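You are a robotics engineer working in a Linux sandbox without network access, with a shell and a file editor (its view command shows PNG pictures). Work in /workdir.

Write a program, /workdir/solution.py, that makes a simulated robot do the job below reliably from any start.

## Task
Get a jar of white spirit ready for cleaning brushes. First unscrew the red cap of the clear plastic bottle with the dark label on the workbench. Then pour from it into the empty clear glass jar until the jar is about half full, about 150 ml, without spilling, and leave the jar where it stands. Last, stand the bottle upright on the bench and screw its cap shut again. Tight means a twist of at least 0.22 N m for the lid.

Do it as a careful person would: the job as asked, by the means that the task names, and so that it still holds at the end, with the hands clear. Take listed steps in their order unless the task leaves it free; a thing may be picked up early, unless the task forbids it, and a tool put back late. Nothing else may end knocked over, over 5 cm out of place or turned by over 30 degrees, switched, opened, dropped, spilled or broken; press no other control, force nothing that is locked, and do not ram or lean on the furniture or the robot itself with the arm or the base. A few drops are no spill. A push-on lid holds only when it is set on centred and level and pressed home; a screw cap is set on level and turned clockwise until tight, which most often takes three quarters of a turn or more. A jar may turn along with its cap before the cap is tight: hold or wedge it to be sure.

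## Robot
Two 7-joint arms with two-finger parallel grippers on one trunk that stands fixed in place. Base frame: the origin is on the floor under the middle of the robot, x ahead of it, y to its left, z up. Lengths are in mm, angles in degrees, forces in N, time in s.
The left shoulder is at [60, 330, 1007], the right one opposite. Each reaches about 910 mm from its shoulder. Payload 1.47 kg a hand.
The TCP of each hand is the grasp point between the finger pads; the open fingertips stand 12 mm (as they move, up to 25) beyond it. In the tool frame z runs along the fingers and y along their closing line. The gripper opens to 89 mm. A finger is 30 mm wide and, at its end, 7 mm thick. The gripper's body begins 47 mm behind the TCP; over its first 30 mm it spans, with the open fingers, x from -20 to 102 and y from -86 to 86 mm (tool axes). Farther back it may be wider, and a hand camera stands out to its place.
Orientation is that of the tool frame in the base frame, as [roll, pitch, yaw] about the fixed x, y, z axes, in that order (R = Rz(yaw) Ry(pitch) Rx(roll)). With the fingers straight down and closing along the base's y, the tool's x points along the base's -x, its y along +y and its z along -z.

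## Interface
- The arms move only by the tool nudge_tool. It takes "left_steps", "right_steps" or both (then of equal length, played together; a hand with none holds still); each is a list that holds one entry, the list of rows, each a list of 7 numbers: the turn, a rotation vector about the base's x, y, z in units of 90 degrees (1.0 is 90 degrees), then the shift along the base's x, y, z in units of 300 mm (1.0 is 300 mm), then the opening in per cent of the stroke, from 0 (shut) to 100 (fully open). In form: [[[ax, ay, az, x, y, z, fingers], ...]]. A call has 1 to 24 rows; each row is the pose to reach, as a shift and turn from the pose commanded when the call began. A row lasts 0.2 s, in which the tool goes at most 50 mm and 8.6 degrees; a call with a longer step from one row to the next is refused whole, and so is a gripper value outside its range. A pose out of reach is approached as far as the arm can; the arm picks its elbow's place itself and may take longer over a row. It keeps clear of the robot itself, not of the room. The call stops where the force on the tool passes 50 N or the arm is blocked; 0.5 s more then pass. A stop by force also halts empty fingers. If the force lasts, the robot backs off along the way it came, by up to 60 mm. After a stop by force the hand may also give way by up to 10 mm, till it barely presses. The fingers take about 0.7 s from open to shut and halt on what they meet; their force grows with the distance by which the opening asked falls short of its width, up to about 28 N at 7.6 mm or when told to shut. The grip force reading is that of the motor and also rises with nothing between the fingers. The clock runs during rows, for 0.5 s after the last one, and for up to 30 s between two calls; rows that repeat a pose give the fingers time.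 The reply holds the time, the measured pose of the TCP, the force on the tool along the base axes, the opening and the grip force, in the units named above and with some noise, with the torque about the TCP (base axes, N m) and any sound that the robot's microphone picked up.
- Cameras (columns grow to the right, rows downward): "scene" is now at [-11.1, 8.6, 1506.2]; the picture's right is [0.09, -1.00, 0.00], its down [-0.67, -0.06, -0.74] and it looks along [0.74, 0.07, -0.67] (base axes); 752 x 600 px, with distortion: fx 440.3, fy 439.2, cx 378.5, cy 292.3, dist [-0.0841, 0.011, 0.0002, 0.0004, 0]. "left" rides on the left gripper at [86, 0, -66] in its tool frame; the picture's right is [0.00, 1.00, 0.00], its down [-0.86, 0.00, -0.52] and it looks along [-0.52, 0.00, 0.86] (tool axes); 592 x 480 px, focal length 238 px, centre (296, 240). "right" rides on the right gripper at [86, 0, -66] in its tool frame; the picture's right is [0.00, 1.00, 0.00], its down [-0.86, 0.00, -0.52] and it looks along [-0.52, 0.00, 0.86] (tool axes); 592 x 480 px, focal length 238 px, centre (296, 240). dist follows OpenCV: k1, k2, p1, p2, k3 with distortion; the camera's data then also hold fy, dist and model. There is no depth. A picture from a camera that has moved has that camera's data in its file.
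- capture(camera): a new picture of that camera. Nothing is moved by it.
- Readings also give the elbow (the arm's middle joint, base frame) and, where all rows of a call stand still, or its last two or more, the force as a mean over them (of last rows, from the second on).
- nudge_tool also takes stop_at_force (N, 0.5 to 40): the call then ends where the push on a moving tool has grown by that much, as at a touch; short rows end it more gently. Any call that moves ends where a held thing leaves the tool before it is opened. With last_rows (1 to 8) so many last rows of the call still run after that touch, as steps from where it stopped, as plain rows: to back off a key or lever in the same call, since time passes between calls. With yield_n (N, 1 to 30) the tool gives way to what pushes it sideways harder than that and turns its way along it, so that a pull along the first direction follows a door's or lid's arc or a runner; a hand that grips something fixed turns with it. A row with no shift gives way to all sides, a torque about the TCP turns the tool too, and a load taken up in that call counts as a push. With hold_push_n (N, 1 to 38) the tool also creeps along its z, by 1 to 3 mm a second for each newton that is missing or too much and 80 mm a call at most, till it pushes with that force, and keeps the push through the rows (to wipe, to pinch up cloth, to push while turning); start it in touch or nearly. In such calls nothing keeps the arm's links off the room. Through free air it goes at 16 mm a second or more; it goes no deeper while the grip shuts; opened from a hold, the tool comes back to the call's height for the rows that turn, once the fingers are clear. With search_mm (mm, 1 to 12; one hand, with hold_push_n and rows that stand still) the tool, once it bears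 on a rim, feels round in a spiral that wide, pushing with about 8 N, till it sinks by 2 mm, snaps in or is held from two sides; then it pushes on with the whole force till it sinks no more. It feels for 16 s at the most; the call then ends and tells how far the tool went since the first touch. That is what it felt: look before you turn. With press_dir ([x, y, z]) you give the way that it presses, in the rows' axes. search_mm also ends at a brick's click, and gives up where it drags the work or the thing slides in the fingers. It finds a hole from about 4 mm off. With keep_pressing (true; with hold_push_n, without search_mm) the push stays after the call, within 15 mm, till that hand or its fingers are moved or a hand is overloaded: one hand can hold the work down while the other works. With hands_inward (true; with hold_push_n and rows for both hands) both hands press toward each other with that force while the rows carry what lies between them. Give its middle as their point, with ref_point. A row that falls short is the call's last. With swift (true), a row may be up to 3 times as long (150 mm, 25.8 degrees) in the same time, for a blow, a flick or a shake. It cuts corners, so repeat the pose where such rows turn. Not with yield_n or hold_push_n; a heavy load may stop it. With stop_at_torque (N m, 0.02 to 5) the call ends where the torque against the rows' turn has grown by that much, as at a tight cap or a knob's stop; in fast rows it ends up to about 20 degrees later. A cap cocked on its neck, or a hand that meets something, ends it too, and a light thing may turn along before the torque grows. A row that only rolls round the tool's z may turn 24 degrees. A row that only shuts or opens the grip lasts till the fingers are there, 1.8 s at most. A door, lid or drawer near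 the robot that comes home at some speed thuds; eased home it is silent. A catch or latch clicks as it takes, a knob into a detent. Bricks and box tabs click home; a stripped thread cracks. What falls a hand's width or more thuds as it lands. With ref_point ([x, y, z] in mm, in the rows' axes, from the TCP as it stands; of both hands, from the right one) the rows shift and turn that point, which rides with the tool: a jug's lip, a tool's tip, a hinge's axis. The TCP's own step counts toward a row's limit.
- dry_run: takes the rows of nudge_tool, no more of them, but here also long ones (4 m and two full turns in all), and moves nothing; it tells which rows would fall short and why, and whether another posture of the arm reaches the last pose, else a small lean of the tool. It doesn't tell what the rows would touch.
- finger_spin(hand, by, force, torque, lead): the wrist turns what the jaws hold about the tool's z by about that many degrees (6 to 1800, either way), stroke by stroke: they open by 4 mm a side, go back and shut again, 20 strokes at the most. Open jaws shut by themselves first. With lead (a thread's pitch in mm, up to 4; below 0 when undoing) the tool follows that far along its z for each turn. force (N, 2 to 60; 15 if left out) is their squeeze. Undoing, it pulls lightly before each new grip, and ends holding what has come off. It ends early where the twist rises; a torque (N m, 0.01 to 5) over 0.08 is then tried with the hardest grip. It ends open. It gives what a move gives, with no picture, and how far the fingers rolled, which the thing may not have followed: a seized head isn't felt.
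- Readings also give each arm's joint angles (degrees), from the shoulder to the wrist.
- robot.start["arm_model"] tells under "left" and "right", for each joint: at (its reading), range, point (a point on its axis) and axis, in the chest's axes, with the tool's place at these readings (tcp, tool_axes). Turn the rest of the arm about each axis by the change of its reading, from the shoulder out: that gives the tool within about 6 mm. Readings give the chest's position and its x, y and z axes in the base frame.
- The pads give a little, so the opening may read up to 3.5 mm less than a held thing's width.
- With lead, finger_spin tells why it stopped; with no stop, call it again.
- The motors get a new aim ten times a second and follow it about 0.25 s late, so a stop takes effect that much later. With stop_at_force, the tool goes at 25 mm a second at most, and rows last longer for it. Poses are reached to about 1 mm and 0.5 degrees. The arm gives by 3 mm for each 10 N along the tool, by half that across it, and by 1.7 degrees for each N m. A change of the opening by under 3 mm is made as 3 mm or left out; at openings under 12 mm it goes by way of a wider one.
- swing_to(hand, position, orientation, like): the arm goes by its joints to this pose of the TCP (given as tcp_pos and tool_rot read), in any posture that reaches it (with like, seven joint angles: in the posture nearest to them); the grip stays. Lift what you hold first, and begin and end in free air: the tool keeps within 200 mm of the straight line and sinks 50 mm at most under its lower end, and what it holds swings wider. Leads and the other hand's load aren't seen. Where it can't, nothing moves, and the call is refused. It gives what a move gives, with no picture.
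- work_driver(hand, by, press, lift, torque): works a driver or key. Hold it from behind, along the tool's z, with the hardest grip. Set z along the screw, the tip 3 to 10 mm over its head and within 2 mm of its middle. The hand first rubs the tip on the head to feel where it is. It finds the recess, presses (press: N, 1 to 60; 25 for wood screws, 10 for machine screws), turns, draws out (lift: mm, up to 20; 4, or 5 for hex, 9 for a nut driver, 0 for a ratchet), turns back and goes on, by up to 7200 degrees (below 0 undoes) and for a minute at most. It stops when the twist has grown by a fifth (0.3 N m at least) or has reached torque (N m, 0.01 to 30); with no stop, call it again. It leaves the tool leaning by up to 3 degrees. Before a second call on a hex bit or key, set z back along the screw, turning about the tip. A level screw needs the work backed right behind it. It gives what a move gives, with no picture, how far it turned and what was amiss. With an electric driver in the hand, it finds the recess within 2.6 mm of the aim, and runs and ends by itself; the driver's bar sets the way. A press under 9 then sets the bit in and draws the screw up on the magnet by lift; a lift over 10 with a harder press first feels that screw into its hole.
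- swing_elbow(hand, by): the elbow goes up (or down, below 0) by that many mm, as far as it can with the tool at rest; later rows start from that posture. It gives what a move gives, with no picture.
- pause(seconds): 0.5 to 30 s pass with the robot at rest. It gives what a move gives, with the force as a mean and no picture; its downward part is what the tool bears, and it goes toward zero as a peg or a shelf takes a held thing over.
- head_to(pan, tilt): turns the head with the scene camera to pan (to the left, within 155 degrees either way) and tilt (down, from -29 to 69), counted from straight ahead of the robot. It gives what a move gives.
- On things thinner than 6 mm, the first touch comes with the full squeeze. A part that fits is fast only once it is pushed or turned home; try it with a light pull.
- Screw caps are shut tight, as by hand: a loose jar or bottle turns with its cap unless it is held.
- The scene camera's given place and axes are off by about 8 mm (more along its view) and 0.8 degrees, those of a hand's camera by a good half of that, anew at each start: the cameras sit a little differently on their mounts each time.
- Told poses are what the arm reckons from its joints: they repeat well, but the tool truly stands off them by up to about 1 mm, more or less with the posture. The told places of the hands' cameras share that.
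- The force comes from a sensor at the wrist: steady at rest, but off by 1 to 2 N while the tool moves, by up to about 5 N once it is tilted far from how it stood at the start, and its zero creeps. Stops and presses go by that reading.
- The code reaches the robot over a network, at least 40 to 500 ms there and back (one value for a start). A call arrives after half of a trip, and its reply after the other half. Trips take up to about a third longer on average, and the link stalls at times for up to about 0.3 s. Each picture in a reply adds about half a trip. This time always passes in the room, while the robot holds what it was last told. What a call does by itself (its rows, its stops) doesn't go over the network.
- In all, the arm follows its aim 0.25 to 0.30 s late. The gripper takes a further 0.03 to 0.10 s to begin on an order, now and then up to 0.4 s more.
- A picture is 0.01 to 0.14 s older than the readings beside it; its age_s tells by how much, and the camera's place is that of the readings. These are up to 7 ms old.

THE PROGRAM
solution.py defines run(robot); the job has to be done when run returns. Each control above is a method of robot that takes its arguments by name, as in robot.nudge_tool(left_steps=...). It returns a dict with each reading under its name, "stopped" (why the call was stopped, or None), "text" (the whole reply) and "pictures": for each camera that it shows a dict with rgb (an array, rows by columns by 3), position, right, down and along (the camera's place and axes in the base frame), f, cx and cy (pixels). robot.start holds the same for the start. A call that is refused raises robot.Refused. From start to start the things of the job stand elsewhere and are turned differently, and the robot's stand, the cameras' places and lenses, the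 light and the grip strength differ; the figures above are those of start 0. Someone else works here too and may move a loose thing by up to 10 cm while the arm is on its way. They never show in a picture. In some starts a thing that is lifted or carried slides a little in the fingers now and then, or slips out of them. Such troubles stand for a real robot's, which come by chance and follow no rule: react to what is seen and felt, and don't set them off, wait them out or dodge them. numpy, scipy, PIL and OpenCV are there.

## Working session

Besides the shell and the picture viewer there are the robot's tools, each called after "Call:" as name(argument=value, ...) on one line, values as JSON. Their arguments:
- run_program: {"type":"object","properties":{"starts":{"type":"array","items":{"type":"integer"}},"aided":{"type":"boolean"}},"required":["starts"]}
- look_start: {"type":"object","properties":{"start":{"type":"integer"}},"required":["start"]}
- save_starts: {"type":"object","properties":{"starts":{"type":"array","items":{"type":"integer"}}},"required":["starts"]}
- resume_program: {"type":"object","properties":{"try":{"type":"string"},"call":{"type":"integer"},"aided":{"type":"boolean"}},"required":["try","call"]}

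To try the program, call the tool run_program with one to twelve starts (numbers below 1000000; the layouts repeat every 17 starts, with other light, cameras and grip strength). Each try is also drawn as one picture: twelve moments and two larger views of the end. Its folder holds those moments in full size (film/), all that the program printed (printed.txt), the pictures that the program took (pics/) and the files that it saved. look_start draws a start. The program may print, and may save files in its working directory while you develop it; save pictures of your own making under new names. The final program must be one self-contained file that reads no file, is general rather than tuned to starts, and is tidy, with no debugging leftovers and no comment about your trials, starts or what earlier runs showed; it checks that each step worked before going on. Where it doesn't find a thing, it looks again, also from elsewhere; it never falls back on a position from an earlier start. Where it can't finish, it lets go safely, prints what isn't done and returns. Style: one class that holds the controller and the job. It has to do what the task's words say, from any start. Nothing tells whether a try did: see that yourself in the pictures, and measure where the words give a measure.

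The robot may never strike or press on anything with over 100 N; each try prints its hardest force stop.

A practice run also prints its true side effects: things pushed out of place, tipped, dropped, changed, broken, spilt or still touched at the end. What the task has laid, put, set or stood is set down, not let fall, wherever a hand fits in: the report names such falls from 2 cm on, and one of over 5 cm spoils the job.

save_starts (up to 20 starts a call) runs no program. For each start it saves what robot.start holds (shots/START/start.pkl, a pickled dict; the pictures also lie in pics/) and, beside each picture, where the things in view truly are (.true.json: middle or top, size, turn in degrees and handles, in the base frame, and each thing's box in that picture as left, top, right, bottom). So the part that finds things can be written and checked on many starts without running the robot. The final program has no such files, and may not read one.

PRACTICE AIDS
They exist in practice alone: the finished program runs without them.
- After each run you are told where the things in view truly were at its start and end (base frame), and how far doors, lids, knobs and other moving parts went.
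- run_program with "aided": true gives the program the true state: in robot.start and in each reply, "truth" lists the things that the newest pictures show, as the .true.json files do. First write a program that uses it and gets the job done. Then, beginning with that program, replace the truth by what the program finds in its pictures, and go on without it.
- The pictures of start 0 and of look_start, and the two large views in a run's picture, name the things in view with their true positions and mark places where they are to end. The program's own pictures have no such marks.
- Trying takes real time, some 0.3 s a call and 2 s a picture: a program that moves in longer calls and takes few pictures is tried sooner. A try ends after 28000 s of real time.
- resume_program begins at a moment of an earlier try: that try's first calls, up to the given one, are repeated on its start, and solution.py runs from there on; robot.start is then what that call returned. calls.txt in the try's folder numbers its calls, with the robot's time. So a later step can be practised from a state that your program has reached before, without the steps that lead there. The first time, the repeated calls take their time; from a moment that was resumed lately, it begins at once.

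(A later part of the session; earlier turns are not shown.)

```bash
cd /workdir && ls -la . dev runs && cat dev/p_head.py dev/p_see.py
```

```text
.:
total 32
drwxr-xr-x  7 agent agent 4096 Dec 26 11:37 .
drwxr-xr-x 22 root  root  4096 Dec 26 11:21 ..
drwxr-xr-x  2 agent agent 4096 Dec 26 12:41 dev
drwxr-xr-x  2 agent agent 4096 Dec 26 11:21 pics
drwxr-xr-x  6 agent agent 4096 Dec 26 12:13 runs
drwxr-xr-x 59 agent agent 4096 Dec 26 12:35 shots
-rw-r--r--  1 agent agent 3934 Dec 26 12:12 solution.py
drwxr-xr-x  3 agent agent 4096 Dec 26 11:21 start0

dev:
total 72
drwxr-xr-x 2 agent agent  4096 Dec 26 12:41 .
drwxr-xr-x 7 agent agent  4096 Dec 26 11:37 ..
-rw-r--r-- 1 agent agent   742 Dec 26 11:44 cam.py
-rw-r--r-- 1 agent agent  1016 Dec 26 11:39 e1.py
-rw-r--r-- 1 agent agent  1993 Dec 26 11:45 e2.py
-rw-r--r-- 1 agent agent   894 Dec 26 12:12 e3.py
-rw-r--r-- 1 agent agent  3147 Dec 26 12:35 fing.py
-rw-r--r-- 1 agent agent   966 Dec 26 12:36 jarview.py
-rw-r--r-- 1 agent agent   723 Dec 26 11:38 k2.py
-rw-r--r-- 1 agent agent  2443 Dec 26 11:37 kin.py
-rw-r--r-- 1 agent agent  3040 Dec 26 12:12 lib.py
-rw-r--r-- 1 agent agent   906 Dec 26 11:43 mont.py
-rw-r--r-- 1 agent agent  2369 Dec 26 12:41 p_head.py
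-rw-r--r-- 1 agent agent 11950 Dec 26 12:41 p_see.py
-rw-r--r-- 1 agent agent  1854 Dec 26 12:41 t_see.py
-rw-r--r-- 1 agent agent   550 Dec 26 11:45 vol.py

runs:
total 24
drwxr-xr-x 6 agent agent 4096 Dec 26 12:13 .
drwxr-xr-x 7 agent agent 4096 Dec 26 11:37 ..
drwxr-xr-x 4 agent agent 4096 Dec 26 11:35 002_start0
drwxr-xr-x 4 agent agent 4096 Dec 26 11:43 003_start12
drwxr-xr-x 4 agent agent 4096 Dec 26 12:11 004_start12
drwxr-xr-x 4 agent agent 4096 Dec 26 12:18 005_start12
"""Uncap the white spirit, pour about 150 ml of it into the glass jar, and cap it again.

The right hand works the cap and, while it holds the cap, lends its camera to watch the jar.
The left hand holds the bottle by its body and pours. Lengths are in mm, angles in degrees.
"""
import warnings

import cv2
import numpy as np
from scipy.ndimage import map_coordinates
from scipy.optimize import least_squares
from scipy.spatial.transform import Rotation

UP = np.array([0.0, 0.0, 1.0])

# The things' shapes. Outlines are (height over the foot, radius) pairs.
BOTTLE_RADIUS, BOTTLE_HEIGHT, LIP_RADIUS = 38.0, 243.0, 12.0
BOTTLE_INSIDE = np.array([(2, 30), (9, 37.5), (145, 37.5), (160, 35.5), (170, 32), (210, 14.5), (243, 11.5)])
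CAP_TOP, CAP_WIDTH = 246.0, 35.0
CAP_OUTLINE = np.array([(218.0, 17.5), (242.0, 17.3), (245.0, 16.0), (246.0, 14.0)])
RING_OUTLINE = np.array([(218.0, 17.5), (222.0, 17.5)])  # the red seal ring that stays on the neck
JAR_RADIUS, JAR_HEIGHT, JAR_INNER_RADIUS, JAR_FLOOR = 37.0, 108.0, 34.5, 5.0
RIM_HEIGHT, RIM_RADIUS = 102.0, 31.5  # the dark line that the jar's neck shows in a picture
BOTTLE_NEWTONS, NEWTONS_PER_ML = 0.40, 0.00765

# Straight pieces of an open finger's silhouette in the tool frame, and samples on each.
FINGER_EDGES = [((15.0, 53.2, -18.0), (15.0, 53.2, -6.0), 8), ((15.0, 52.2, 2.0), (15.0, 52.2, 10.0), 6),
                ((15.0, 50.7, 11.9), (15.0, 47.3, 11.9), 4), ((11.0, 44.3, 11.0), (-10.0, 44.3, 11.0), 10),
                ((-13.8, 44.3, 8.0), (-13.8, 44.3, -20.0), 12)]

TARGET_ML = 152.0
GRIP_HEIGHT = 125.0  # of the grip on the bottle's body, over its foot
TIGHT_TORQUE = 0.40


def heading(azimuth):
    return np.array([np.cos(np.radians(azimuth)), np.sin(np.radians(azimuth)), 0.0])


def bearing(vector):
    return np.degrees(np.arctan2(vector[1], vector[0]))


def span(vector):
    """The level length of a vector."""
    return np.hypot(vector[..., 0], vector[..., 1])


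def turn(axis, angle):
    return Rotation.from_rotvec(np.radians(angle) * axis).as_matrix()


def facing(azimuth, pitch):
    """Tool axes with the fingers along an azimuth, pitched down, and the camera on top."""
    left = heading(azimuth + 90)
    return turn(left, pitch) @ np.column_stack([UP, -left, heading(azimuth)])


def circle(count):
    return np.array([heading(a) for a in np.arange(count) * 360 / count])


    # ------------------------------------------------------------------ cameras

    def view_of(self, camera, picture):
        """A picture with its camera's place and axes, corrected for the way it sits on its mount."""
        axes = np.array([picture["right"], picture["down"], picture["along"]], float)
        shift, twist = self.mounts.get(camera, (np.zeros(3), np.eye(3)))
        return dict(picture, camera=camera, position=picture["position"] + shift @ axes, axes=twist @ axes)

    def look(self, camera):
        return self.view_of(camera, self.call("capture", camera=camera)["pictures"][camera])

    @staticmethod
    def project(view, points):
        local = (points - view["position"]) @ view["axes"].T
        flat = local[..., :2] / np.maximum(local[..., 2:], 1.0)
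        if view.get("dist") is not None:
            square = np.minimum((flat ** 2).sum(-1, keepdims=True), 3.0)
            flat = flat * (1 + view["dist"][0] * square + view["dist"][1] * square ** 2)
        return flat * [view["f"], view.get("fy", view["f"])] + [view["cx"] - 0.5, view["cy"] - 0.5]

    def sample(self, view, image, points):
        """The image's values at a two-dimensional array of points; zero outside the picture."""
        pixels = self.project(view, points).astype(np.float32)
        return cv2.remap(image, pixels[..., 0], pixels[..., 1], cv2.INTER_LINEAR)

    def calibrate(self, hand, picture):
        """Find how a hand's camera sits on its mount from the outline of the open fingers."""
        told = self.view_of(None, picture)
        tcp, tool = self.pose(hand)
        points, ahead = [], []
        for side in (1, -1):
            for first, last, count in FINGER_EDGES:
                piece = np.linspace(first, last, count) * [1, side, 1]
                points.append(piece)
                ahead.append(piece + 0.01 * side * (piece[-1] - piece[0]))
        points, ahead = (tcp + np.vstack(p) @ tool.T for p in (points, ahead))
        along = self.project(told, ahead) - self.project(told, points)
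        outward = along[:, ::-1] * [-1, 1] / np.linalg.norm(along, axis=1, keepdims=True)
        red = cv2.GaussianBlur(picture["rgb"][..., 0].astype(np.float32), (0, 0), 0.7)

        def value(pixels):
            return map_coordinates(red, [pixels[..., 1], pixels[..., 0]], order=1, mode="nearest")

        def outline(mount):
            twist = Rotation.from_rotvec(mount[3:], degrees=True).as_matrix()
            return self.project(dict(told, axes=twist @ told["axes"]), points - mount[:3] @ told["axes"])

        steps = np.arange(-18, 18.1, 1.5)
        shifts = np.stack(np.meshgrid(steps, steps, steps), -1).reshape(-1, 3)
        pixels = self.project(told, points - (shifts @ told["axes"])[:, None])
        outer, inner = value(pixels + 2.5 * outward), value(pixels - 2.5 * outward)
        mount = np.r_[shifts[((outer - inner) / (outer + inner + 20)).mean(1).argmax()], 0, 0, 0]
        offsets = np.arange(-4, 4.01, 0.25)
        for _ in range(2):
            pixels = outline(mount)
            profile = value(pixels[:, None] + offsets[:, None] * outward[:, None])
            slope = np.maximum(np.gradient(profile, axis=1), 0) ** 2 + 1e-6
            edge = pixels + (slope @ offsets / slope.sum(1))[:, None] * outward
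            clear = profile[:, -1] > 1.5 * profile[:, 0] + 25
            fit = least_squares(lambda m: np.r_[((outline(m) - edge) * outward).sum(1)[clear], 2 * m[3:]],
                                mount, loss="soft_l1", f_scale=0.5)
            mount = fit.x
        if clear.mean() > 0.7 and np.median(np.abs(fit.fun)) < 0.6:
            self.mounts[hand] = mount[:3], Rotation.from_rotvec(mount[3:], degrees=True).as_matrix()

    # ------------------------------------------------------------------ finding the bottle

    @staticmethod
    def redness(view):
        red, green, blue = cv2.split(cv2.GaussianBlur(view["rgb"].astype(np.float32), (0, 0), 0.6))
        return ((red > 1.9 * green + 10) & (green < 2.4 * blue + 12)).astype(np.uint8)

    @staticmethod
    def woodiness(view):
        red, green, blue = cv2.split(cv2.medianBlur(view["rgb"], 3).astype(np.float32))
        wood = (red > 70) & (green > 0.6 * red) & (green < 1.05 * red) & (blue < 0.55 * red)
        return wood.astype(np.float32)

    @staticmethod
    def extents(pixels):
        """How far a set of pixels reaches in each of 16 directions."""
        return (pixels @ circle(16)[:, :2].T).max(0)

    def red_patches(self, view):
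        """The extents of all red patches that lie wholly in the picture."""
        mask = self.redness(view)
        count, labels, stats, _ = cv2.connectedComponentsWithStats(cv2.dilate(mask, np.ones((5, 5), np.uint8)))
        patches = []
        for label in range(1, count):
            left, top, width, height, _ = stats[label]
            rows, columns = np.nonzero((labels[top:top + height, left:left + width] == label)
                                       & (mask[top:top + height, left:left + width] > 0))
            inside = left > 0 and top > 0 and left + width < mask.shape[1] and top + height < mask.shape[0]
            if inside and len(rows) >= 40:
                patches.append(self.extents(np.column_stack([columns + left, rows + top])) + 0.3)
        return patches

    def fit_outline(self, sightings, outline, guess, slack, tool=None):
        """Place a round red thing so that it fits the patches in (view, extents) sightings.

        The guess of its foot may be off by slack along each of the tool's axes, the first of
        which is the thing's own; without them it stands upright. Gives the foot and the misfit.
        """
        tool = facing(0, 0) if tool is None else tool
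        rim = circle(32)[:, :2] @ tool[:, 1:].T
        shape = np.vstack([height * tool[:, 0] + radius * rim for height, radius in outline])
        compass = circle(16)[:, :2]

        def misfits(x):
            parts = []
            for (view, patch), (bloat, *aim) in zip(sightings, x[3:].reshape(-1, 3)):
                loose = (5.0 if view["camera"] == "scene" else 1.5) * (len(sightings) > 1)
                seen = self.extents(self.project(view, guess + tool @ x[:3] + shape))
                parts.append(seen + 0.3 * bloat + loose * compass @ aim - patch)
            return np.concatenate(parts)

        x = np.zeros(3 + 3 * len(sightings))
        for loss in ("linear", "soft_l1"):
            x = least_squares(lambda x: np.r_[misfits(x), x[:3] / slack, x[3:]], x, loss=loss, f_scale=0.7).x
        size = np.mean([patch[0] + patch[8] for _, patch in sightings])
        return guess + tool @ x[:3], np.sqrt(np.mean(misfits(x) ** 2)) / (0.5 + 0.015 * size)

    def shows_label(self, view, foot):
        """Whether something other than bare bench stands where the bottle's label would be."""
        points = foot + np.linspace(50, 120, 15)[None, :, None] * UP
        return self.sample(view, self.woodiness(view), points).mean() < 0.4

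    def search_bottle(self, views):
        """The foot of a capped bottle that at least two of the views agree on, or None."""
        found = []
        for view in views:
            for patch in self.red_patches(view):
                ray = np.r_[((patch[0] - patch[8]) / 2 - view["cx"]) / view["f"],
                            ((patch[4] - patch[12]) / 2 - view["cy"]) / view["f"], 1] @ view["axes"]
                cap = view["position"] + ray * view["f"] * CAP_WIDTH / (patch[:8] + patch[8:]).min()
                foot, misfit = self.fit_outline([(view, patch)], CAP_OUTLINE, cap - 232 * UP, 300)
                if misfit < 1.5 and self.shows_label(view, foot):
                    found.append((view, patch, foot, misfit))
        best, best_score = None, 1.0
        for _, _, foot, _ in found:
            near = {id(v): (v, p) for v, p, f, _ in sorted(found, key=lambda s: -s[3])
                    if np.linalg.norm(f - foot) < 0.2 * np.linalg.norm(f - v["position"])}
            foot, misfit = self.fit_outline(list(near.values()), CAP_OUTLINE, foot, 300)
            if misfit < 1.5 and len(near) - misfit / 2 > best_score and span(foot) < 1100:
                best, best_score = foot, len(near) - misfit / 2
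        return best

    def spot_bottle(self, view, height_slack=0.3):
        """The capped bottle's foot from one view, near where it was last seen, or None."""
        fits = [self.fit_outline([(view, patch)], CAP_OUTLINE, self.bottle, np.array([height_slack, 200, 200]))
                for patch in self.red_patches(view)]
        fits = [(misfit, foot) for foot, misfit in fits if misfit < 1.5 and span(foot - self.bottle) < 220]
        return min(fits, key=lambda fit: fit[0])[1] if fits else None

    # ------------------------------------------------------------------ finding the jar

    def level_grid(self, middle, half_x, half_y, step, height):
        x, y = np.meshgrid(np.arange(-half_x, half_x + 0.1, step), np.arange(-half_y, half_y + 0.1, step))
        return np.stack([x + middle[0], y + middle[1], np.full_like(x, self.bench + height)], -1)

    def rim_scores(self, view, grid):
        """How clearly a thin dark ring of the rim's size shows on bare bench round each grid point."""
        step = grid[0, 1, 0] - grid[0, 0, 0]
        grey = view["rgb"][..., :2].mean(-1, dtype=np.float32)
        light = cv2.GaussianBlur(np.log(self.sample(view, grey, grid) + 10), (0, 0), 1.5 / step)
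        wood = self.sample(view, self.woodiness(view), grid)

        def at(image, offset):
            shift = np.array([[1, 0, -offset[0] / step], [0, 1, -offset[1] / step]])
            return cv2.warpAffine(image, shift, image.shape[::-1])

        lines = []
        for way in circle(24):
            inner, outer = (RIM_RADIUS - 7) * way, (RIM_RADIUS + 7) * way
            dip = np.minimum(at(light, inner), at(light, outer)) - at(light, RIM_RADIUS * way)
            lines.append(np.tanh(np.maximum(dip, 0) / 0.15) * at(wood, inner) * at(wood, outer))
        return np.mean(lines, axis=0)

    def spot_jar(self, view, near, reach):
        """The jar's foot within reach of a point and how clearly it shows, from one view."""
        grid = self.level_grid(near, reach + 42, reach + 42, 1.0, RIM_HEIGHT)
        scores = cv2.GaussianBlur(self.rim_scores(view, grid), (0, 0), 1.0)[42:-42, 42:-42]
        return grid[42:-42, 42:-42].reshape(-1, 3)[scores.argmax()] - RIM_HEIGHT * UP, scores.max()

    def search_jar(self, views):
        """The jar's foot anywhere within the arms' reach, or None."""
        grid = self.level_grid((720, 0), 380, 760, 2.0, RIM_HEIGHT)
        votes = np.zeros(grid.shape[:2], np.float32)
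        for view in views:
            width = 25 if view["camera"] == "scene" else 11
            votes += cv2.dilate(np.maximum(self.rim_scores(view, grid) - 0.1, 0), np.ones((width, width), np.uint8))
        votes[span(grid - self.bottle) < BOTTLE_RADIUS + JAR_RADIUS - 10] = 0
        near = grid.reshape(-1, 3)[cv2.blur(votes, (9, 9)).argmax()]
        foot, score = max((self.spot_jar(view, near, 25) for view in views if view["camera"] != "scene"),
                          key=lambda spot: spot[1])
        return foot if score > 0.25 else None

    def seen_amount(self, view):
        """The millilitres in the jar, from the grey oval of the liquid's surface, or None."""
        light = np.log(cv2.GaussianBlur(view["rgb"][..., 0].astype(np.float32), (0, 0), 0.6) + 10)
        levels = np.arange(JAR_FLOOR + 8, 80, 0.5)
        middles = self.jar + levels[:, None, None] * UP
        inner, outer = (self.sample(view, light, middles + (JAR_INNER_RADIUS + gap) * circle(48)) for gap in (-2.5, 2.5))
        contrast = np.clip(outer - inner, -0.1, 0.2).mean(1)
        if contrast.max() < 0.08:
            return None
        top = contrast > 0.8 * contrast.max()
        return (np.average(levels[top], weights=contrast[top]) - JAR_FLOOR) * np.pi * JAR_INNER_RADIUS ** 2 / 1000
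```

```bash
cd /workdir && cat dev/lib.py dev/e1.py dev/e2.py dev/e3.py dev/kin.py dev/t_see.py dev/cam.py dev/vol.py
```

```text
import numpy as np, pickle, time, warnings
warnings.simplefilter('ignore')
from scipy.spatial.transform import Rotation as Rot
np.set_printoptions(precision=2, suppress=True, linewidth=200)
UP=np.array([0,0,1.])
def turn(axis, deg): return Rot.from_rotvec(np.radians(deg)*np.asarray(axis,float)).as_matrix()
def heading(az): return np.array([np.cos(np.radians(az)),np.sin(np.radians(az)),0.])
def side(az,pitch=0):
    z=heading(az); y=np.cross(z,UP); return turn(y,-pitch)@np.c_[UP,y,z]
def top(az):
    x=heading(az); return np.c_[x,np.cross(-UP,x),-UP]
class Dev:
    def __init__(s,robot):
        s.robot=robot; s.st=dict(robot.start); s.aim={}; s.grip={}
        for h in ('left','right'):
            s.aim[h]=s.pose(h); s.grip[h]=100 if s.st[h+'_finger_force']<3 and s.st[h+'_grip_width']>85 else 0
    def pose(s,h): return np.array(s.st[h+'_tcp_pos']),Rot.from_euler('xyz',s.st[h+'_tool_rot'],degrees=True).as_matrix()
    def call(s,name,h=None,**kw):
        t0=time.time(); r=getattr(s.robot,name)(**kw); dt=r.get('time',s.st.get('time',0))-s.st.get('time',0); s.st.update(r); print(f'[{time.time()-t0:.1f}/{dt:.1f}]',end=' ')
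        if h:
            extra={k:v for k,v in r.items() if not k.startswith(('left_','right_','chest','head','right joints','left joints')) and k not in('text','pictures','truth','time','stopped')}
            print(f"{r.get('time')} {name} {h} p={r[h+'_tcp_pos']} F={r[h+'_contact_force']} mF={r.get(h+'_mean force')} T={r[h+'_ft_torque']} w={r[h+'_grip_width']} ff={r[h+'_finger_force']} q={np.round(r[h+'_joint angles']).astype(int).tolist()}",r['stopped'] or '',extra or '')
        return r
    def truth(s,name):
        for t in s.st['truth']:
            if name in t['name']: return t
    def follow(s,h,poses,grip=None,**kw):
        if grip is not None: s.grip[h]=grip
        for i in range(0,len(poses),24):
            p0,R0=s.aim[h]
            rows=[[*map(float,Rot.from_matrix(R@R0.T).as_rotvec()/(np.pi/2)),*map(float,(p-p0)/300),float(s.grip[h])] for p,R in poses[i:i+24]]
            r=s.call('nudge_tool',h,**{h+'_steps':[rows]},**kw)
            if r['stopped'] or 'hold_push_n' in kw:
                s.aim[h]=s.pose(h); return r
            s.aim[h]=poses[i:i+24][-1]
        return r
    def move(s,h,p=None,R=None,v=200,w=40,grip=None,hold=0,**kw):
        p0,R0=s.aim[h]; p=p0 if p is None else np.asarray(p,float); R=R0 if R is None else R
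        rv=Rot.from_matrix(R@R0.T).as_rotvec()
        n=max(1,int(np.ceil(max(np.linalg.norm(p-p0)/v,np.degrees(np.linalg.norm(rv))/w)/0.2)))
        ps=[(p0+(p-p0)*t,Rot.from_rotvec(rv*t).as_matrix()@R0) for t in np.arange(1,n+1)/n]
        return s.follow(h,ps+[ps[-1]]*hold,grip,**kw)
    def swing(s,h,p,R,like=None):
        kw={'like':like} if like is not None else {}
        r=s.call('swing_to',h,hand=h,position=[float(v) for v in p],orientation=Rot.from_matrix(R).as_euler('xyz',degrees=True).tolist(),**kw); s.aim[h]=s.pose(h); return r
    def snap(s,c):
        r=s.call('capture',camera=c); return r['pictures'][c]
def run(robot):
    d=Dev(robot); B=np.array(d.truth('bottle')['centre']); J=np.array(d.truth('jar')['centre'])
    G=np.array([B[0],B[1],905.]); az=-40; z=heading(az)
    d.move('right',[400,-400,1200]); 
    d.swing('left',G-z*110+UP*100,side(az),like=[25,60,25,120,0,-80,20]); d.snap('left'); d.snap('scene')
    d.move('left',G-z*110); d.snap('left')
    d.move('left',G-z*50,v=100); d.snap('left')
    d.move('left',G,v=60,hold=3); d.snap('left')
    d.move('left',grip=0); d.call('pause','left',seconds=1); d.snap('left'); d.snap('scene')
    C=np.array([B[0],B[1],1016.])
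    d.move('right',C+UP*70,top(180+20)); d.snap('right')
    d.move('right',C+UP*25,v=100); d.snap('right')
    d.move('right',C,v=60,hold=3); d.snap('right')
    d.move('right',grip=0);d.call('pause','right',seconds=1); d.snap('right'); d.snap('scene')
    r=d.call('finger_spin','right',hand='right',by=-720,force=40,lead=-3); print(r['text'])
    d.aim['right']=d.pose('right'); d.snap('right'); d.snap('scene'); print(d.st['truth'])
def look(az,pitch):
    return turn(np.cross(UP,heading(az)),pitch-90)@top(az+180)
def run(robot):
    d=Dev(robot); d.call('pause','right',seconds=0.5); d.aim={h:d.pose(h) for h in ('left','right')}; d.grip={'left':0,'right':0}
    J=np.array([641,259,888.])
    p,R=d.aim['right']; d.move('right',p+UP*40,v=60); d.snap('right'); d.snap('left')
    d.move('right',[480,-200,1200],top(225)); 
    d.call('pause','left',seconds=2)
    p,R=d.aim['left']; d.move('left',p+UP*15,v=60)
    for i in range(3): d.call('pause','left',seconds=1)
    d.move('left',p+UP*140); 
    az=5; R0=side(az); z=heading(az); out=heading(az-90)
    d.move('left',J-out*150+UP*157,R0,v=150)
    d.call('pause','left',seconds=2)
    d.move('right',[555,160,1010],look(50,45)); d.snap('right'); d.snap('scene')
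    lip=np.array([118,12,0.])
    def at(t):
        R=turn(z,t)@R0; h=np.interp(t,[0,40,60,75,90],[274,120,55,25,15]); back=np.interp(t,[0,40,60,75],[138,50,15,10])
        return J-out*back+UP*h-R@lip,R
    print(R0@lip, out)
    d.follow('left',[at(t) for t in np.arange(4,61,4)])
    for i in range(2): d.call('pause','left',seconds=1)
    d.snap('right')
    d.follow('left',[at(t) for t in np.arange(62,73,2)])
    r=d.call('pause','left',seconds=1); f0=r['left_mean force'][2]; d.snap('right'); d.snap('scene'); d.snap('left')
    for t in np.arange(73,92,1.):
        d.follow('left',[at(t)]*4); print('tilt',t)
        r=d.call('pause','left',seconds=0.5); d.snap('right')
        if r['left_mean force'][2]-f0>1.15: break
    d.follow('left',[at(x) for x in np.linspace(t,72,5)[1:]])
    for i in range(2): d.call('pause','left',seconds=1)
    d.snap('right'); d.snap('scene'); d.snap('left'); print(d.st['truth'])
    d.follow('left',[at(t) for t in np.arange(68,59,-4)])
    for i in range(2): d.call('pause','left',seconds=1)
    d.follow('left',[at(t) for t in np.arange(56,-1,-4)])
    for i in range(2): d.call('pause','left',seconds=1)
    d.snap('right'); d.snap('scene'); d.snap('left')
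def run(robot):
    d=Dev(robot); d.call('pause','right',seconds=0.5); d.aim={h:d.pose(h) for h in ('left','right')}; d.grip={'left':0,'right':0}
    p,R=d.aim['right']; d.move('right',p+UP*40,v=60); d.snap('right')
    pl,Rl=d.aim['left']; d.move('left',pl+UP*15,v=60); d.call('pause','left',seconds=2); d.move('left',pl,v=60); d.call('pause','left',seconds=2)
    d.move('right',p+UP*15+[2,0,0],v=60); d.snap('right'); print(d.truth('lid'))
    d.move('right',p-UP*12+[2,0,0],v=20,stop_at_force=3); d.snap('right'); print(d.truth('lid'))
    r=d.call('finger_spin','right',hand='right',by=720,force=30,lead=3,torque=0.35); d.snap('right'); d.snap('left'); print(d.st['truth'])
    d.aim['right']=d.pose('right'); d.move('right',grip=100,hold=3); d.move('right',d.aim['right'][0]+UP*80); 
    d.move('left',grip=100,hold=3); d.move('left',pl-Rl[:,2]*100); d.snap('left'); print(d.st['truth'])
import numpy as np, pickle
from scipy.spatial.transform import Rotation as Rot
def rot(axis, a):
    x,y,z=axis; c,s=np.cos(a),np.sin(a); t=1-c
    return np.array([[t*x*x+c,t*x*y-s*z,t*x*z+s*y],[t*x*y+s*z,t*y*y+c,t*y*z-s*x],[t*x*z-s*y,t*y*z+s*x,t*z*z+c]])
class Arm:
    def __init__(s,start,hand):
        m=start['arm_model'][hand]; o=np.array(start['chest position'])
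        s.at=np.radians(m['at']); s.ax=np.array(m['axis']); s.ax/=np.linalg.norm(s.ax,axis=1)[:,None]
        s.pt=np.array(m['point'])+o; s.tcp=np.array(m['tcp'])+o; s.R=np.array(m['tool_axes']).T; s.rng=np.radians(m['range'])
    def fk(s,q):
        R=np.eye(3); t=np.zeros(3); A=[];P=[]
        for i in range(7):
            A.append(R@s.ax[i]); P.append(R@s.pt[i]+t)
            r=rot(s.ax[i],q[i]-s.at[i]); t=t+R@(s.pt[i]-r@s.pt[i]); R=R@r
        return R@s.tcp+t, R@s.R, np.array(A), np.array(P)
    def ik(s,p,R,q0,it=60,pull=0.0,rest=None):
        q=np.array(q0,float)
        for k in range(it):
            t,Rq,A,P=s.fk(q)
            e=np.r_[(p-t)/300,Rot.from_matrix(R@Rq.T).as_rotvec()]
            if np.linalg.norm(e)<1e-3 and not pull: break
            J=np.vstack([np.cross(A,t-P).T/300,A.T])
            Ji=J.T@np.linalg.inv(J@J.T+1e-3*np.eye(6))
            dq=Ji@e
            if pull: dq+=pull*(np.eye(7)-Ji@J)@(rest-q)
            dq*=min(1,0.4/max(1e-9,np.abs(dq).max()))
            q=np.clip(q+dq,s.rng[:,0],s.rng[:,1])
        return q,np.linalg.norm(e)
def side(az,roll=0):
    z=np.array([np.cos(np.radians(az)),np.sin(np.radians(az)),0]); x=np.array([0,0,1.]); 
    return rot(z,np.radians(roll))@np.c_[x,np.cross(z,x),z]
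if __name__=='__main__':
    np.set_printoptions(precision=0,suppress=True,linewidth=200)
    st=pickle.load(open('shots/0/start.pkl','rb'))
    a=Arm(st,'right')
    print(a.fk(np.radians([-48.2, -59.6, 51.0, 160.1, 159.8, 35.9, -120.4]))[0])
    for h in ('right','left'):
        t,R,A,P=Arm(st,h).fk(np.zeros(7)); print(t,R.round(2),A.round(2),P,sep='\n')
    rng=np.random.default_rng(0)
    for p,az in [((841,-271,900),0),((600,-330,900),0),((640,150,900),25),((800,189,920),15)]:
        print(p,az); S=[]
        for k in range(150):
            q,e=a.ik(np.array(p),side(az),rng.uniform(a.rng[:,0],a.rng[:,1]))
            if e<2e-3: S.append(np.r_[np.degrees(q),a.fk(q)[3][3],a.fk(q)[3][4]])
        S=np.array(S); S=S[(S[:,9]>1000)&(S[:,5]>0)]
        print(S[np.argsort(S[:,8])][::max(1,len(S)//14)])
import sys,glob,pickle,time; sys.path.insert(0,'dev')
exec(open('dev/p_head.py').read()+'class P:\n'+open('dev/p_see.py').read())
from jarview import truth
np.set_printoptions(precision=1,suppress=True,linewidth=200)
def mk(st):
    s=P(); s.mounts={}; s.pose=lambda h:(np.array(st[h+'_tcp_pos']),Rotation.from_euler('xyz',st[h+'_tool_rot'],degrees=True).as_matrix())
    for h in ('left','right'): s.calibrate(h,st['pictures'][h])
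    return s
if __name__=='__main__':
  EB=[];EJ=[];PX=[]
  for i in sorted(int(f.split('/')[1]) for f in glob.glob('shots/*')):
    st=pickle.load(open(f'shots/{i}/start.pkl','rb')); T=truth(i); t0=time.time(); s=mk(st)
    V=[s.view_of(c,p) for c,p in st['pictures'].items()]
    B=T['white spirit bottle']*[1,1,0]+780*UP; J=T['brush jar']*[1,1,0]+780*UP
    b=s.search_bottle(V); s.bottle=B if b is None else b; s.bench=s.bottle[2]; j=s.search_jar(V)
    t1=time.time()-t0
    s.bench=780; s.bottle=B; o=[]
    for v in V:
        g=s.level_grid((720,0),380,760,2.,RIM_HEIGHT); sc=s.rim_scores(v,g); far=span(g-J)>45
        f,q=s.spot_jar(v,J,30); o.append(f'{q:.2f}/{sc[far].max():.2f}')
        if v['camera']!='scene' and q>.3:
            d=J-v['position']; el=np.degrees(np.arctan2(-d[2]-102,span(d))); d[2]=0; d/=np.linalg.norm(d); EJ.append([(f-J)@d,np.cross(d,f-J)[2],el])
        if v['camera']!='scene':
            k=s.spot_bottle(v)
            if k is not None: d=B-v['position']; d[2]=0; d/=np.linalg.norm(d); PX.append([(k-B)@d,np.cross(d,k-B)[2]])
    if b is not None: EB.append(b-B)
    print(i,len(s.mounts),None if b is None else b-B,None if j is None else (j-J)[:2],*o,f'{t1:.1f}s')
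  print('B',np.mean(EB,0),np.std(EB,0)); print('spot',np.median(PX,0),np.std(PX,0),len(PX)); EJ=np.array(EJ)
  for lo in (25,35,45,55): m=(EJ[:,2]>lo)&(EJ[:,2]<=lo+10); print(lo,m.sum(),EJ[m].mean(0),EJ[m].std(0))
import json,numpy as np,cv2
def load(f):
    p=json.load(open(f.replace('.png','.json'))); p={k:(np.array(v) if isinstance(v,list) else v) for k,v in p.items()}
    p['rgb']=cv2.imread(f)[...,::-1].copy(); return p
def project(p,P):
    C=(np.asarray(P,float)-p['position'])@np.array([p['right'],p['down'],p['along']]).T
    x,y=C[...,0]/C[...,2],C[...,1]/C[...,2]
    if 'dist' in p:
        k1,k2,p1,p2,k3=p['dist']; r=x*x+y*y; g=1+r*(k1+r*(k2+r*k3))
        x,y=x*g+2*p1*x*y+p2*(r+2*x*x),y*g+p1*(r+2*y*y)+2*p2*x*y
    return np.stack([p['cx']+p['f']*x,p['cy']+p.get('fy',p['f'])*y],-1)
def sample(p,P,img=None):
    uv=project(p,P).astype(np.float32); return cv2.remap(p['rgb'] if img is None else img,uv[...,0],uv[...,1],cv2.INTER_CUBIC)
import numpy as np
PROF=np.array([(2,30),(9,37.5),(145,37.5),(160,35.5),(170,32),(180,28),(190,23.5),(200,19),(210,14.5),(215,12.5),(243,11.5)],float)
def held(tilt,prof=PROF):
    h=np.arange(prof[0,0]+.25,243,.5); r=np.interp(h,*prof.T); t=np.radians(tilt)
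    # liquid where u (toward the low side) > u0
    u0=prof[-1,1]-(243-h)/np.tan(t); c=np.clip(u0/r,-1,1)
    return (r*r*(np.arccos(c)-c*np.sqrt(1-c*c))).sum()*.5/1000
if __name__=='__main__':
    for t in [1,40,50,60,65,70,72,74,76,78,80,82,84,86,88,90,92,95,100]: print(t,round(held(t)))
```

```bash
cd /workdir && cat runs/003_start12/printed.txt | cut -c1-330 | head -80; echo; cat runs/003_start12/calls.txt | cut -c1-150 | head -50
```

```text
1.9 nudge_tool right p=[400.3, -399.8, 1200.6] F=[-0.2, 0.4, -0.2] mF=None T=[-0.04, -0.02, -0.01] w=88.9 ff=0.1 q=[69, -39, -45, 95, -28, 111, -161]  
7.5 swing_to left p=[502.2, -93.2, 1005.0] F=[-0.1, -0.2, 0.2] mF=None T=[-0.03, 0.08, 0.05] w=88.9 ff=0.0 q=[107, 78, -83, 135, 2, -68, 75]  
10.0 nudge_tool left p=[503.5, -92.9, 905.0] F=[0.0, -0.2, 0.3] mF=None T=[-0.01, 0.1, 0.03] w=88.9 ff=0.0 q=[104, 90, -70, 130, 19, -69, 74]  
12.0 nudge_tool left p=[549.4, -132.0, 905.1] F=[-0.2, -0.1, 0.2] mF=None T=[-0.03, 0.09, 0.05] w=88.9 ff=0.2 q=[97, 90, -72, 117, 18, -63, 72]  
15.0 nudge_tool left p=[587.0, -164.0, 904.9] F=[-0.1, 0.0, 0.1] mF=[-0.08, -0.17, 0.3] T=[-0.03, 0.07, 0.03] w=88.9 ff=0.1 q=[90, 92, -73, 105, 17, -57, 72]  
17.2 nudge_tool left p=[587.4, -164.4, 905.2] F=[-1.6, -0.1, 0.6] mF=[-1.17, -0.09, 0.67] T=[-0.01, 0.15, 0.05] w=74.9 ff=27.8 q=[90, 92, -73, 105, 17, -57, 72]  
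19.1 pause left p=[587.4, -164.4, 905.2] F=[-1.6, -0.3, 0.5] mF=[-1.69, -0.17, 0.68] T=[-0.03, 0.14, 0.06] w=74.9 ff=28.2 q=[90, 92, -73, 104, 17, -57, 72]  
22.7 nudge_tool right p=[587.4, -164.4, 1086.6] F=[-0.3, 0.1, -0.4] mF=None T=[-0.02, -0.06, 0.0] w=88.9 ff=0.1 q=[147, -36, -102, 75, -35, 96, -161]  
24.7 nudge_tool right p=[586.2, -163.5, 1041.1] F=[-0.2, 0.1, 0.2] mF=None T=[-0.02, -0.04, 0.0] w=88.9 ff=0.0 q=[142, -37, -100, 84, -37, 89, -159]  
27.3 nudge_tool right p=[586.9, -163.7, 1016.1] F=[-0.2, -0.3, 0.0] mF=[-0.08, -0.08, 0.01] T=[0.03, -0.03, 0.0] w=88.9 ff=0.2 q=[141, -38, -101, 88, -37, 85, -158]  
29.4 nudge_tool right p=[587.3, -164.4, 1016.5] F=[0.4, -1.0, 0.6] mF=[0.12, -0.62, 0.43] T=[-0.04, -0.02, -0.02] w=33.9 ff=28.2 q=[141, -38, -101, 88, -37, 85, -159]  
31.3 pause right p=[587.2, -164.3, 1016.5] F=[0.4, -1.6, 0.8] mF=[0.37, -1.41, 0.64] T=[0.02, 0.02, 0.02] w=33.9 ff=28.5 q=[141, -38, -101, 88, -37, 85, -159]  
71.9 finger_spin right p=[587.7, -165.3, 1025.5] F=[0.1, 0.2, -0.3] mF=None T=[-0.02, 0.01, 0.0] w=33.9 ff=27.9 q=[141, -54, -84, 85, -55, 98, -161] it has come off its thread and is still held {'fingers rolled': -371.0, 'strokes': 4}
time: 71.9
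left_tcp_pos: [587.3, -164.5, 905.0]
left_tool_rot: [-68.9, -90.0, -151.2]
left_contact_force: [-0.2, 0.3, 0.5]
left_ft_torque: [-0.02, 0.08, 0.02]
left_grip_width: 74.9
left_finger_force: 27.7
left_joint angles: [90.4, 92.3, -73.4, 104.5, 17.1, -56.7, 71.2]
left_elbow: [107.9, 37.0, 979.9]
right_tcp_pos: [587.7, -165.3, 1025.5]
right_tool_rot: [180.0, 0.0, -149.3]
right_contact_force: [0.1, 0.2, -0.3]
right_ft_torque: [-0.02, 0.01, 0.0]
right_grip_width: 33.9
right_finger_force: 27.9
right_joint angles: [141.0, -54.4, -84.3, 84.6, -54.7, 97.7, -160.8]
right_elbow: [276.0, -438.1, 1181.9]
chest position: [-0.0, -0.1, 1007.1]
chest axes: [[1.0, 0.0, 0.0], [0.0, 1.0, 0.0], [0.0, 0.0, 1.0]]
head pan, tilt: [-5.0, 37.4]
fingers rolled: -371.0
strokes: 4
stopped: it has come off its thread and is still held
[{'name': 'white spirit bottle', 'centre': [588.0, -164.0, 902.0], 'size': [76.0, 76.0, 243.0], 'yaw': -155.0, 'tilt': 0, 'foot_top_z': [780.0, 1023.0]}, {'name': 'brush jar', 'centre': [641.0, 259.0, 834.0], 'size': [74.0, 74.0, 108.0], 'yaw': -128.0, 'tilt': 0, 'foot_top_z': [780.0, 888.0]}, {'name': 'lid', 'centre': [589.0, -

1 1.9 s nudge_tool
2 7.5 s swing_to
3 7.9 s capture
4 8.4 s capture
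5 10.0 s nudge_tool
6 10.3 s capture
7 12.0 s nudge_tool
8 12.3 s capture
9 15.0 s nudge_tool
10 15.3 s capture
11 17.2 s nudge_tool
12 19.1 s pause
13 19.4 s capture
14 19.9 s capture
15 22.7 s nudge_tool
16 23.1 s capture
17 24.7 s nudge_tool
18 25.0 s capture
19 27.3 s nudge_tool
20 27.6 s capture
21 29.4 s nudge_tool
22 31.3 s pause
23 31.6 s capture
24 32.1 s capture
25 71.9 s finger_spin
26 72.2 s capture
27 72.7 s capture
```

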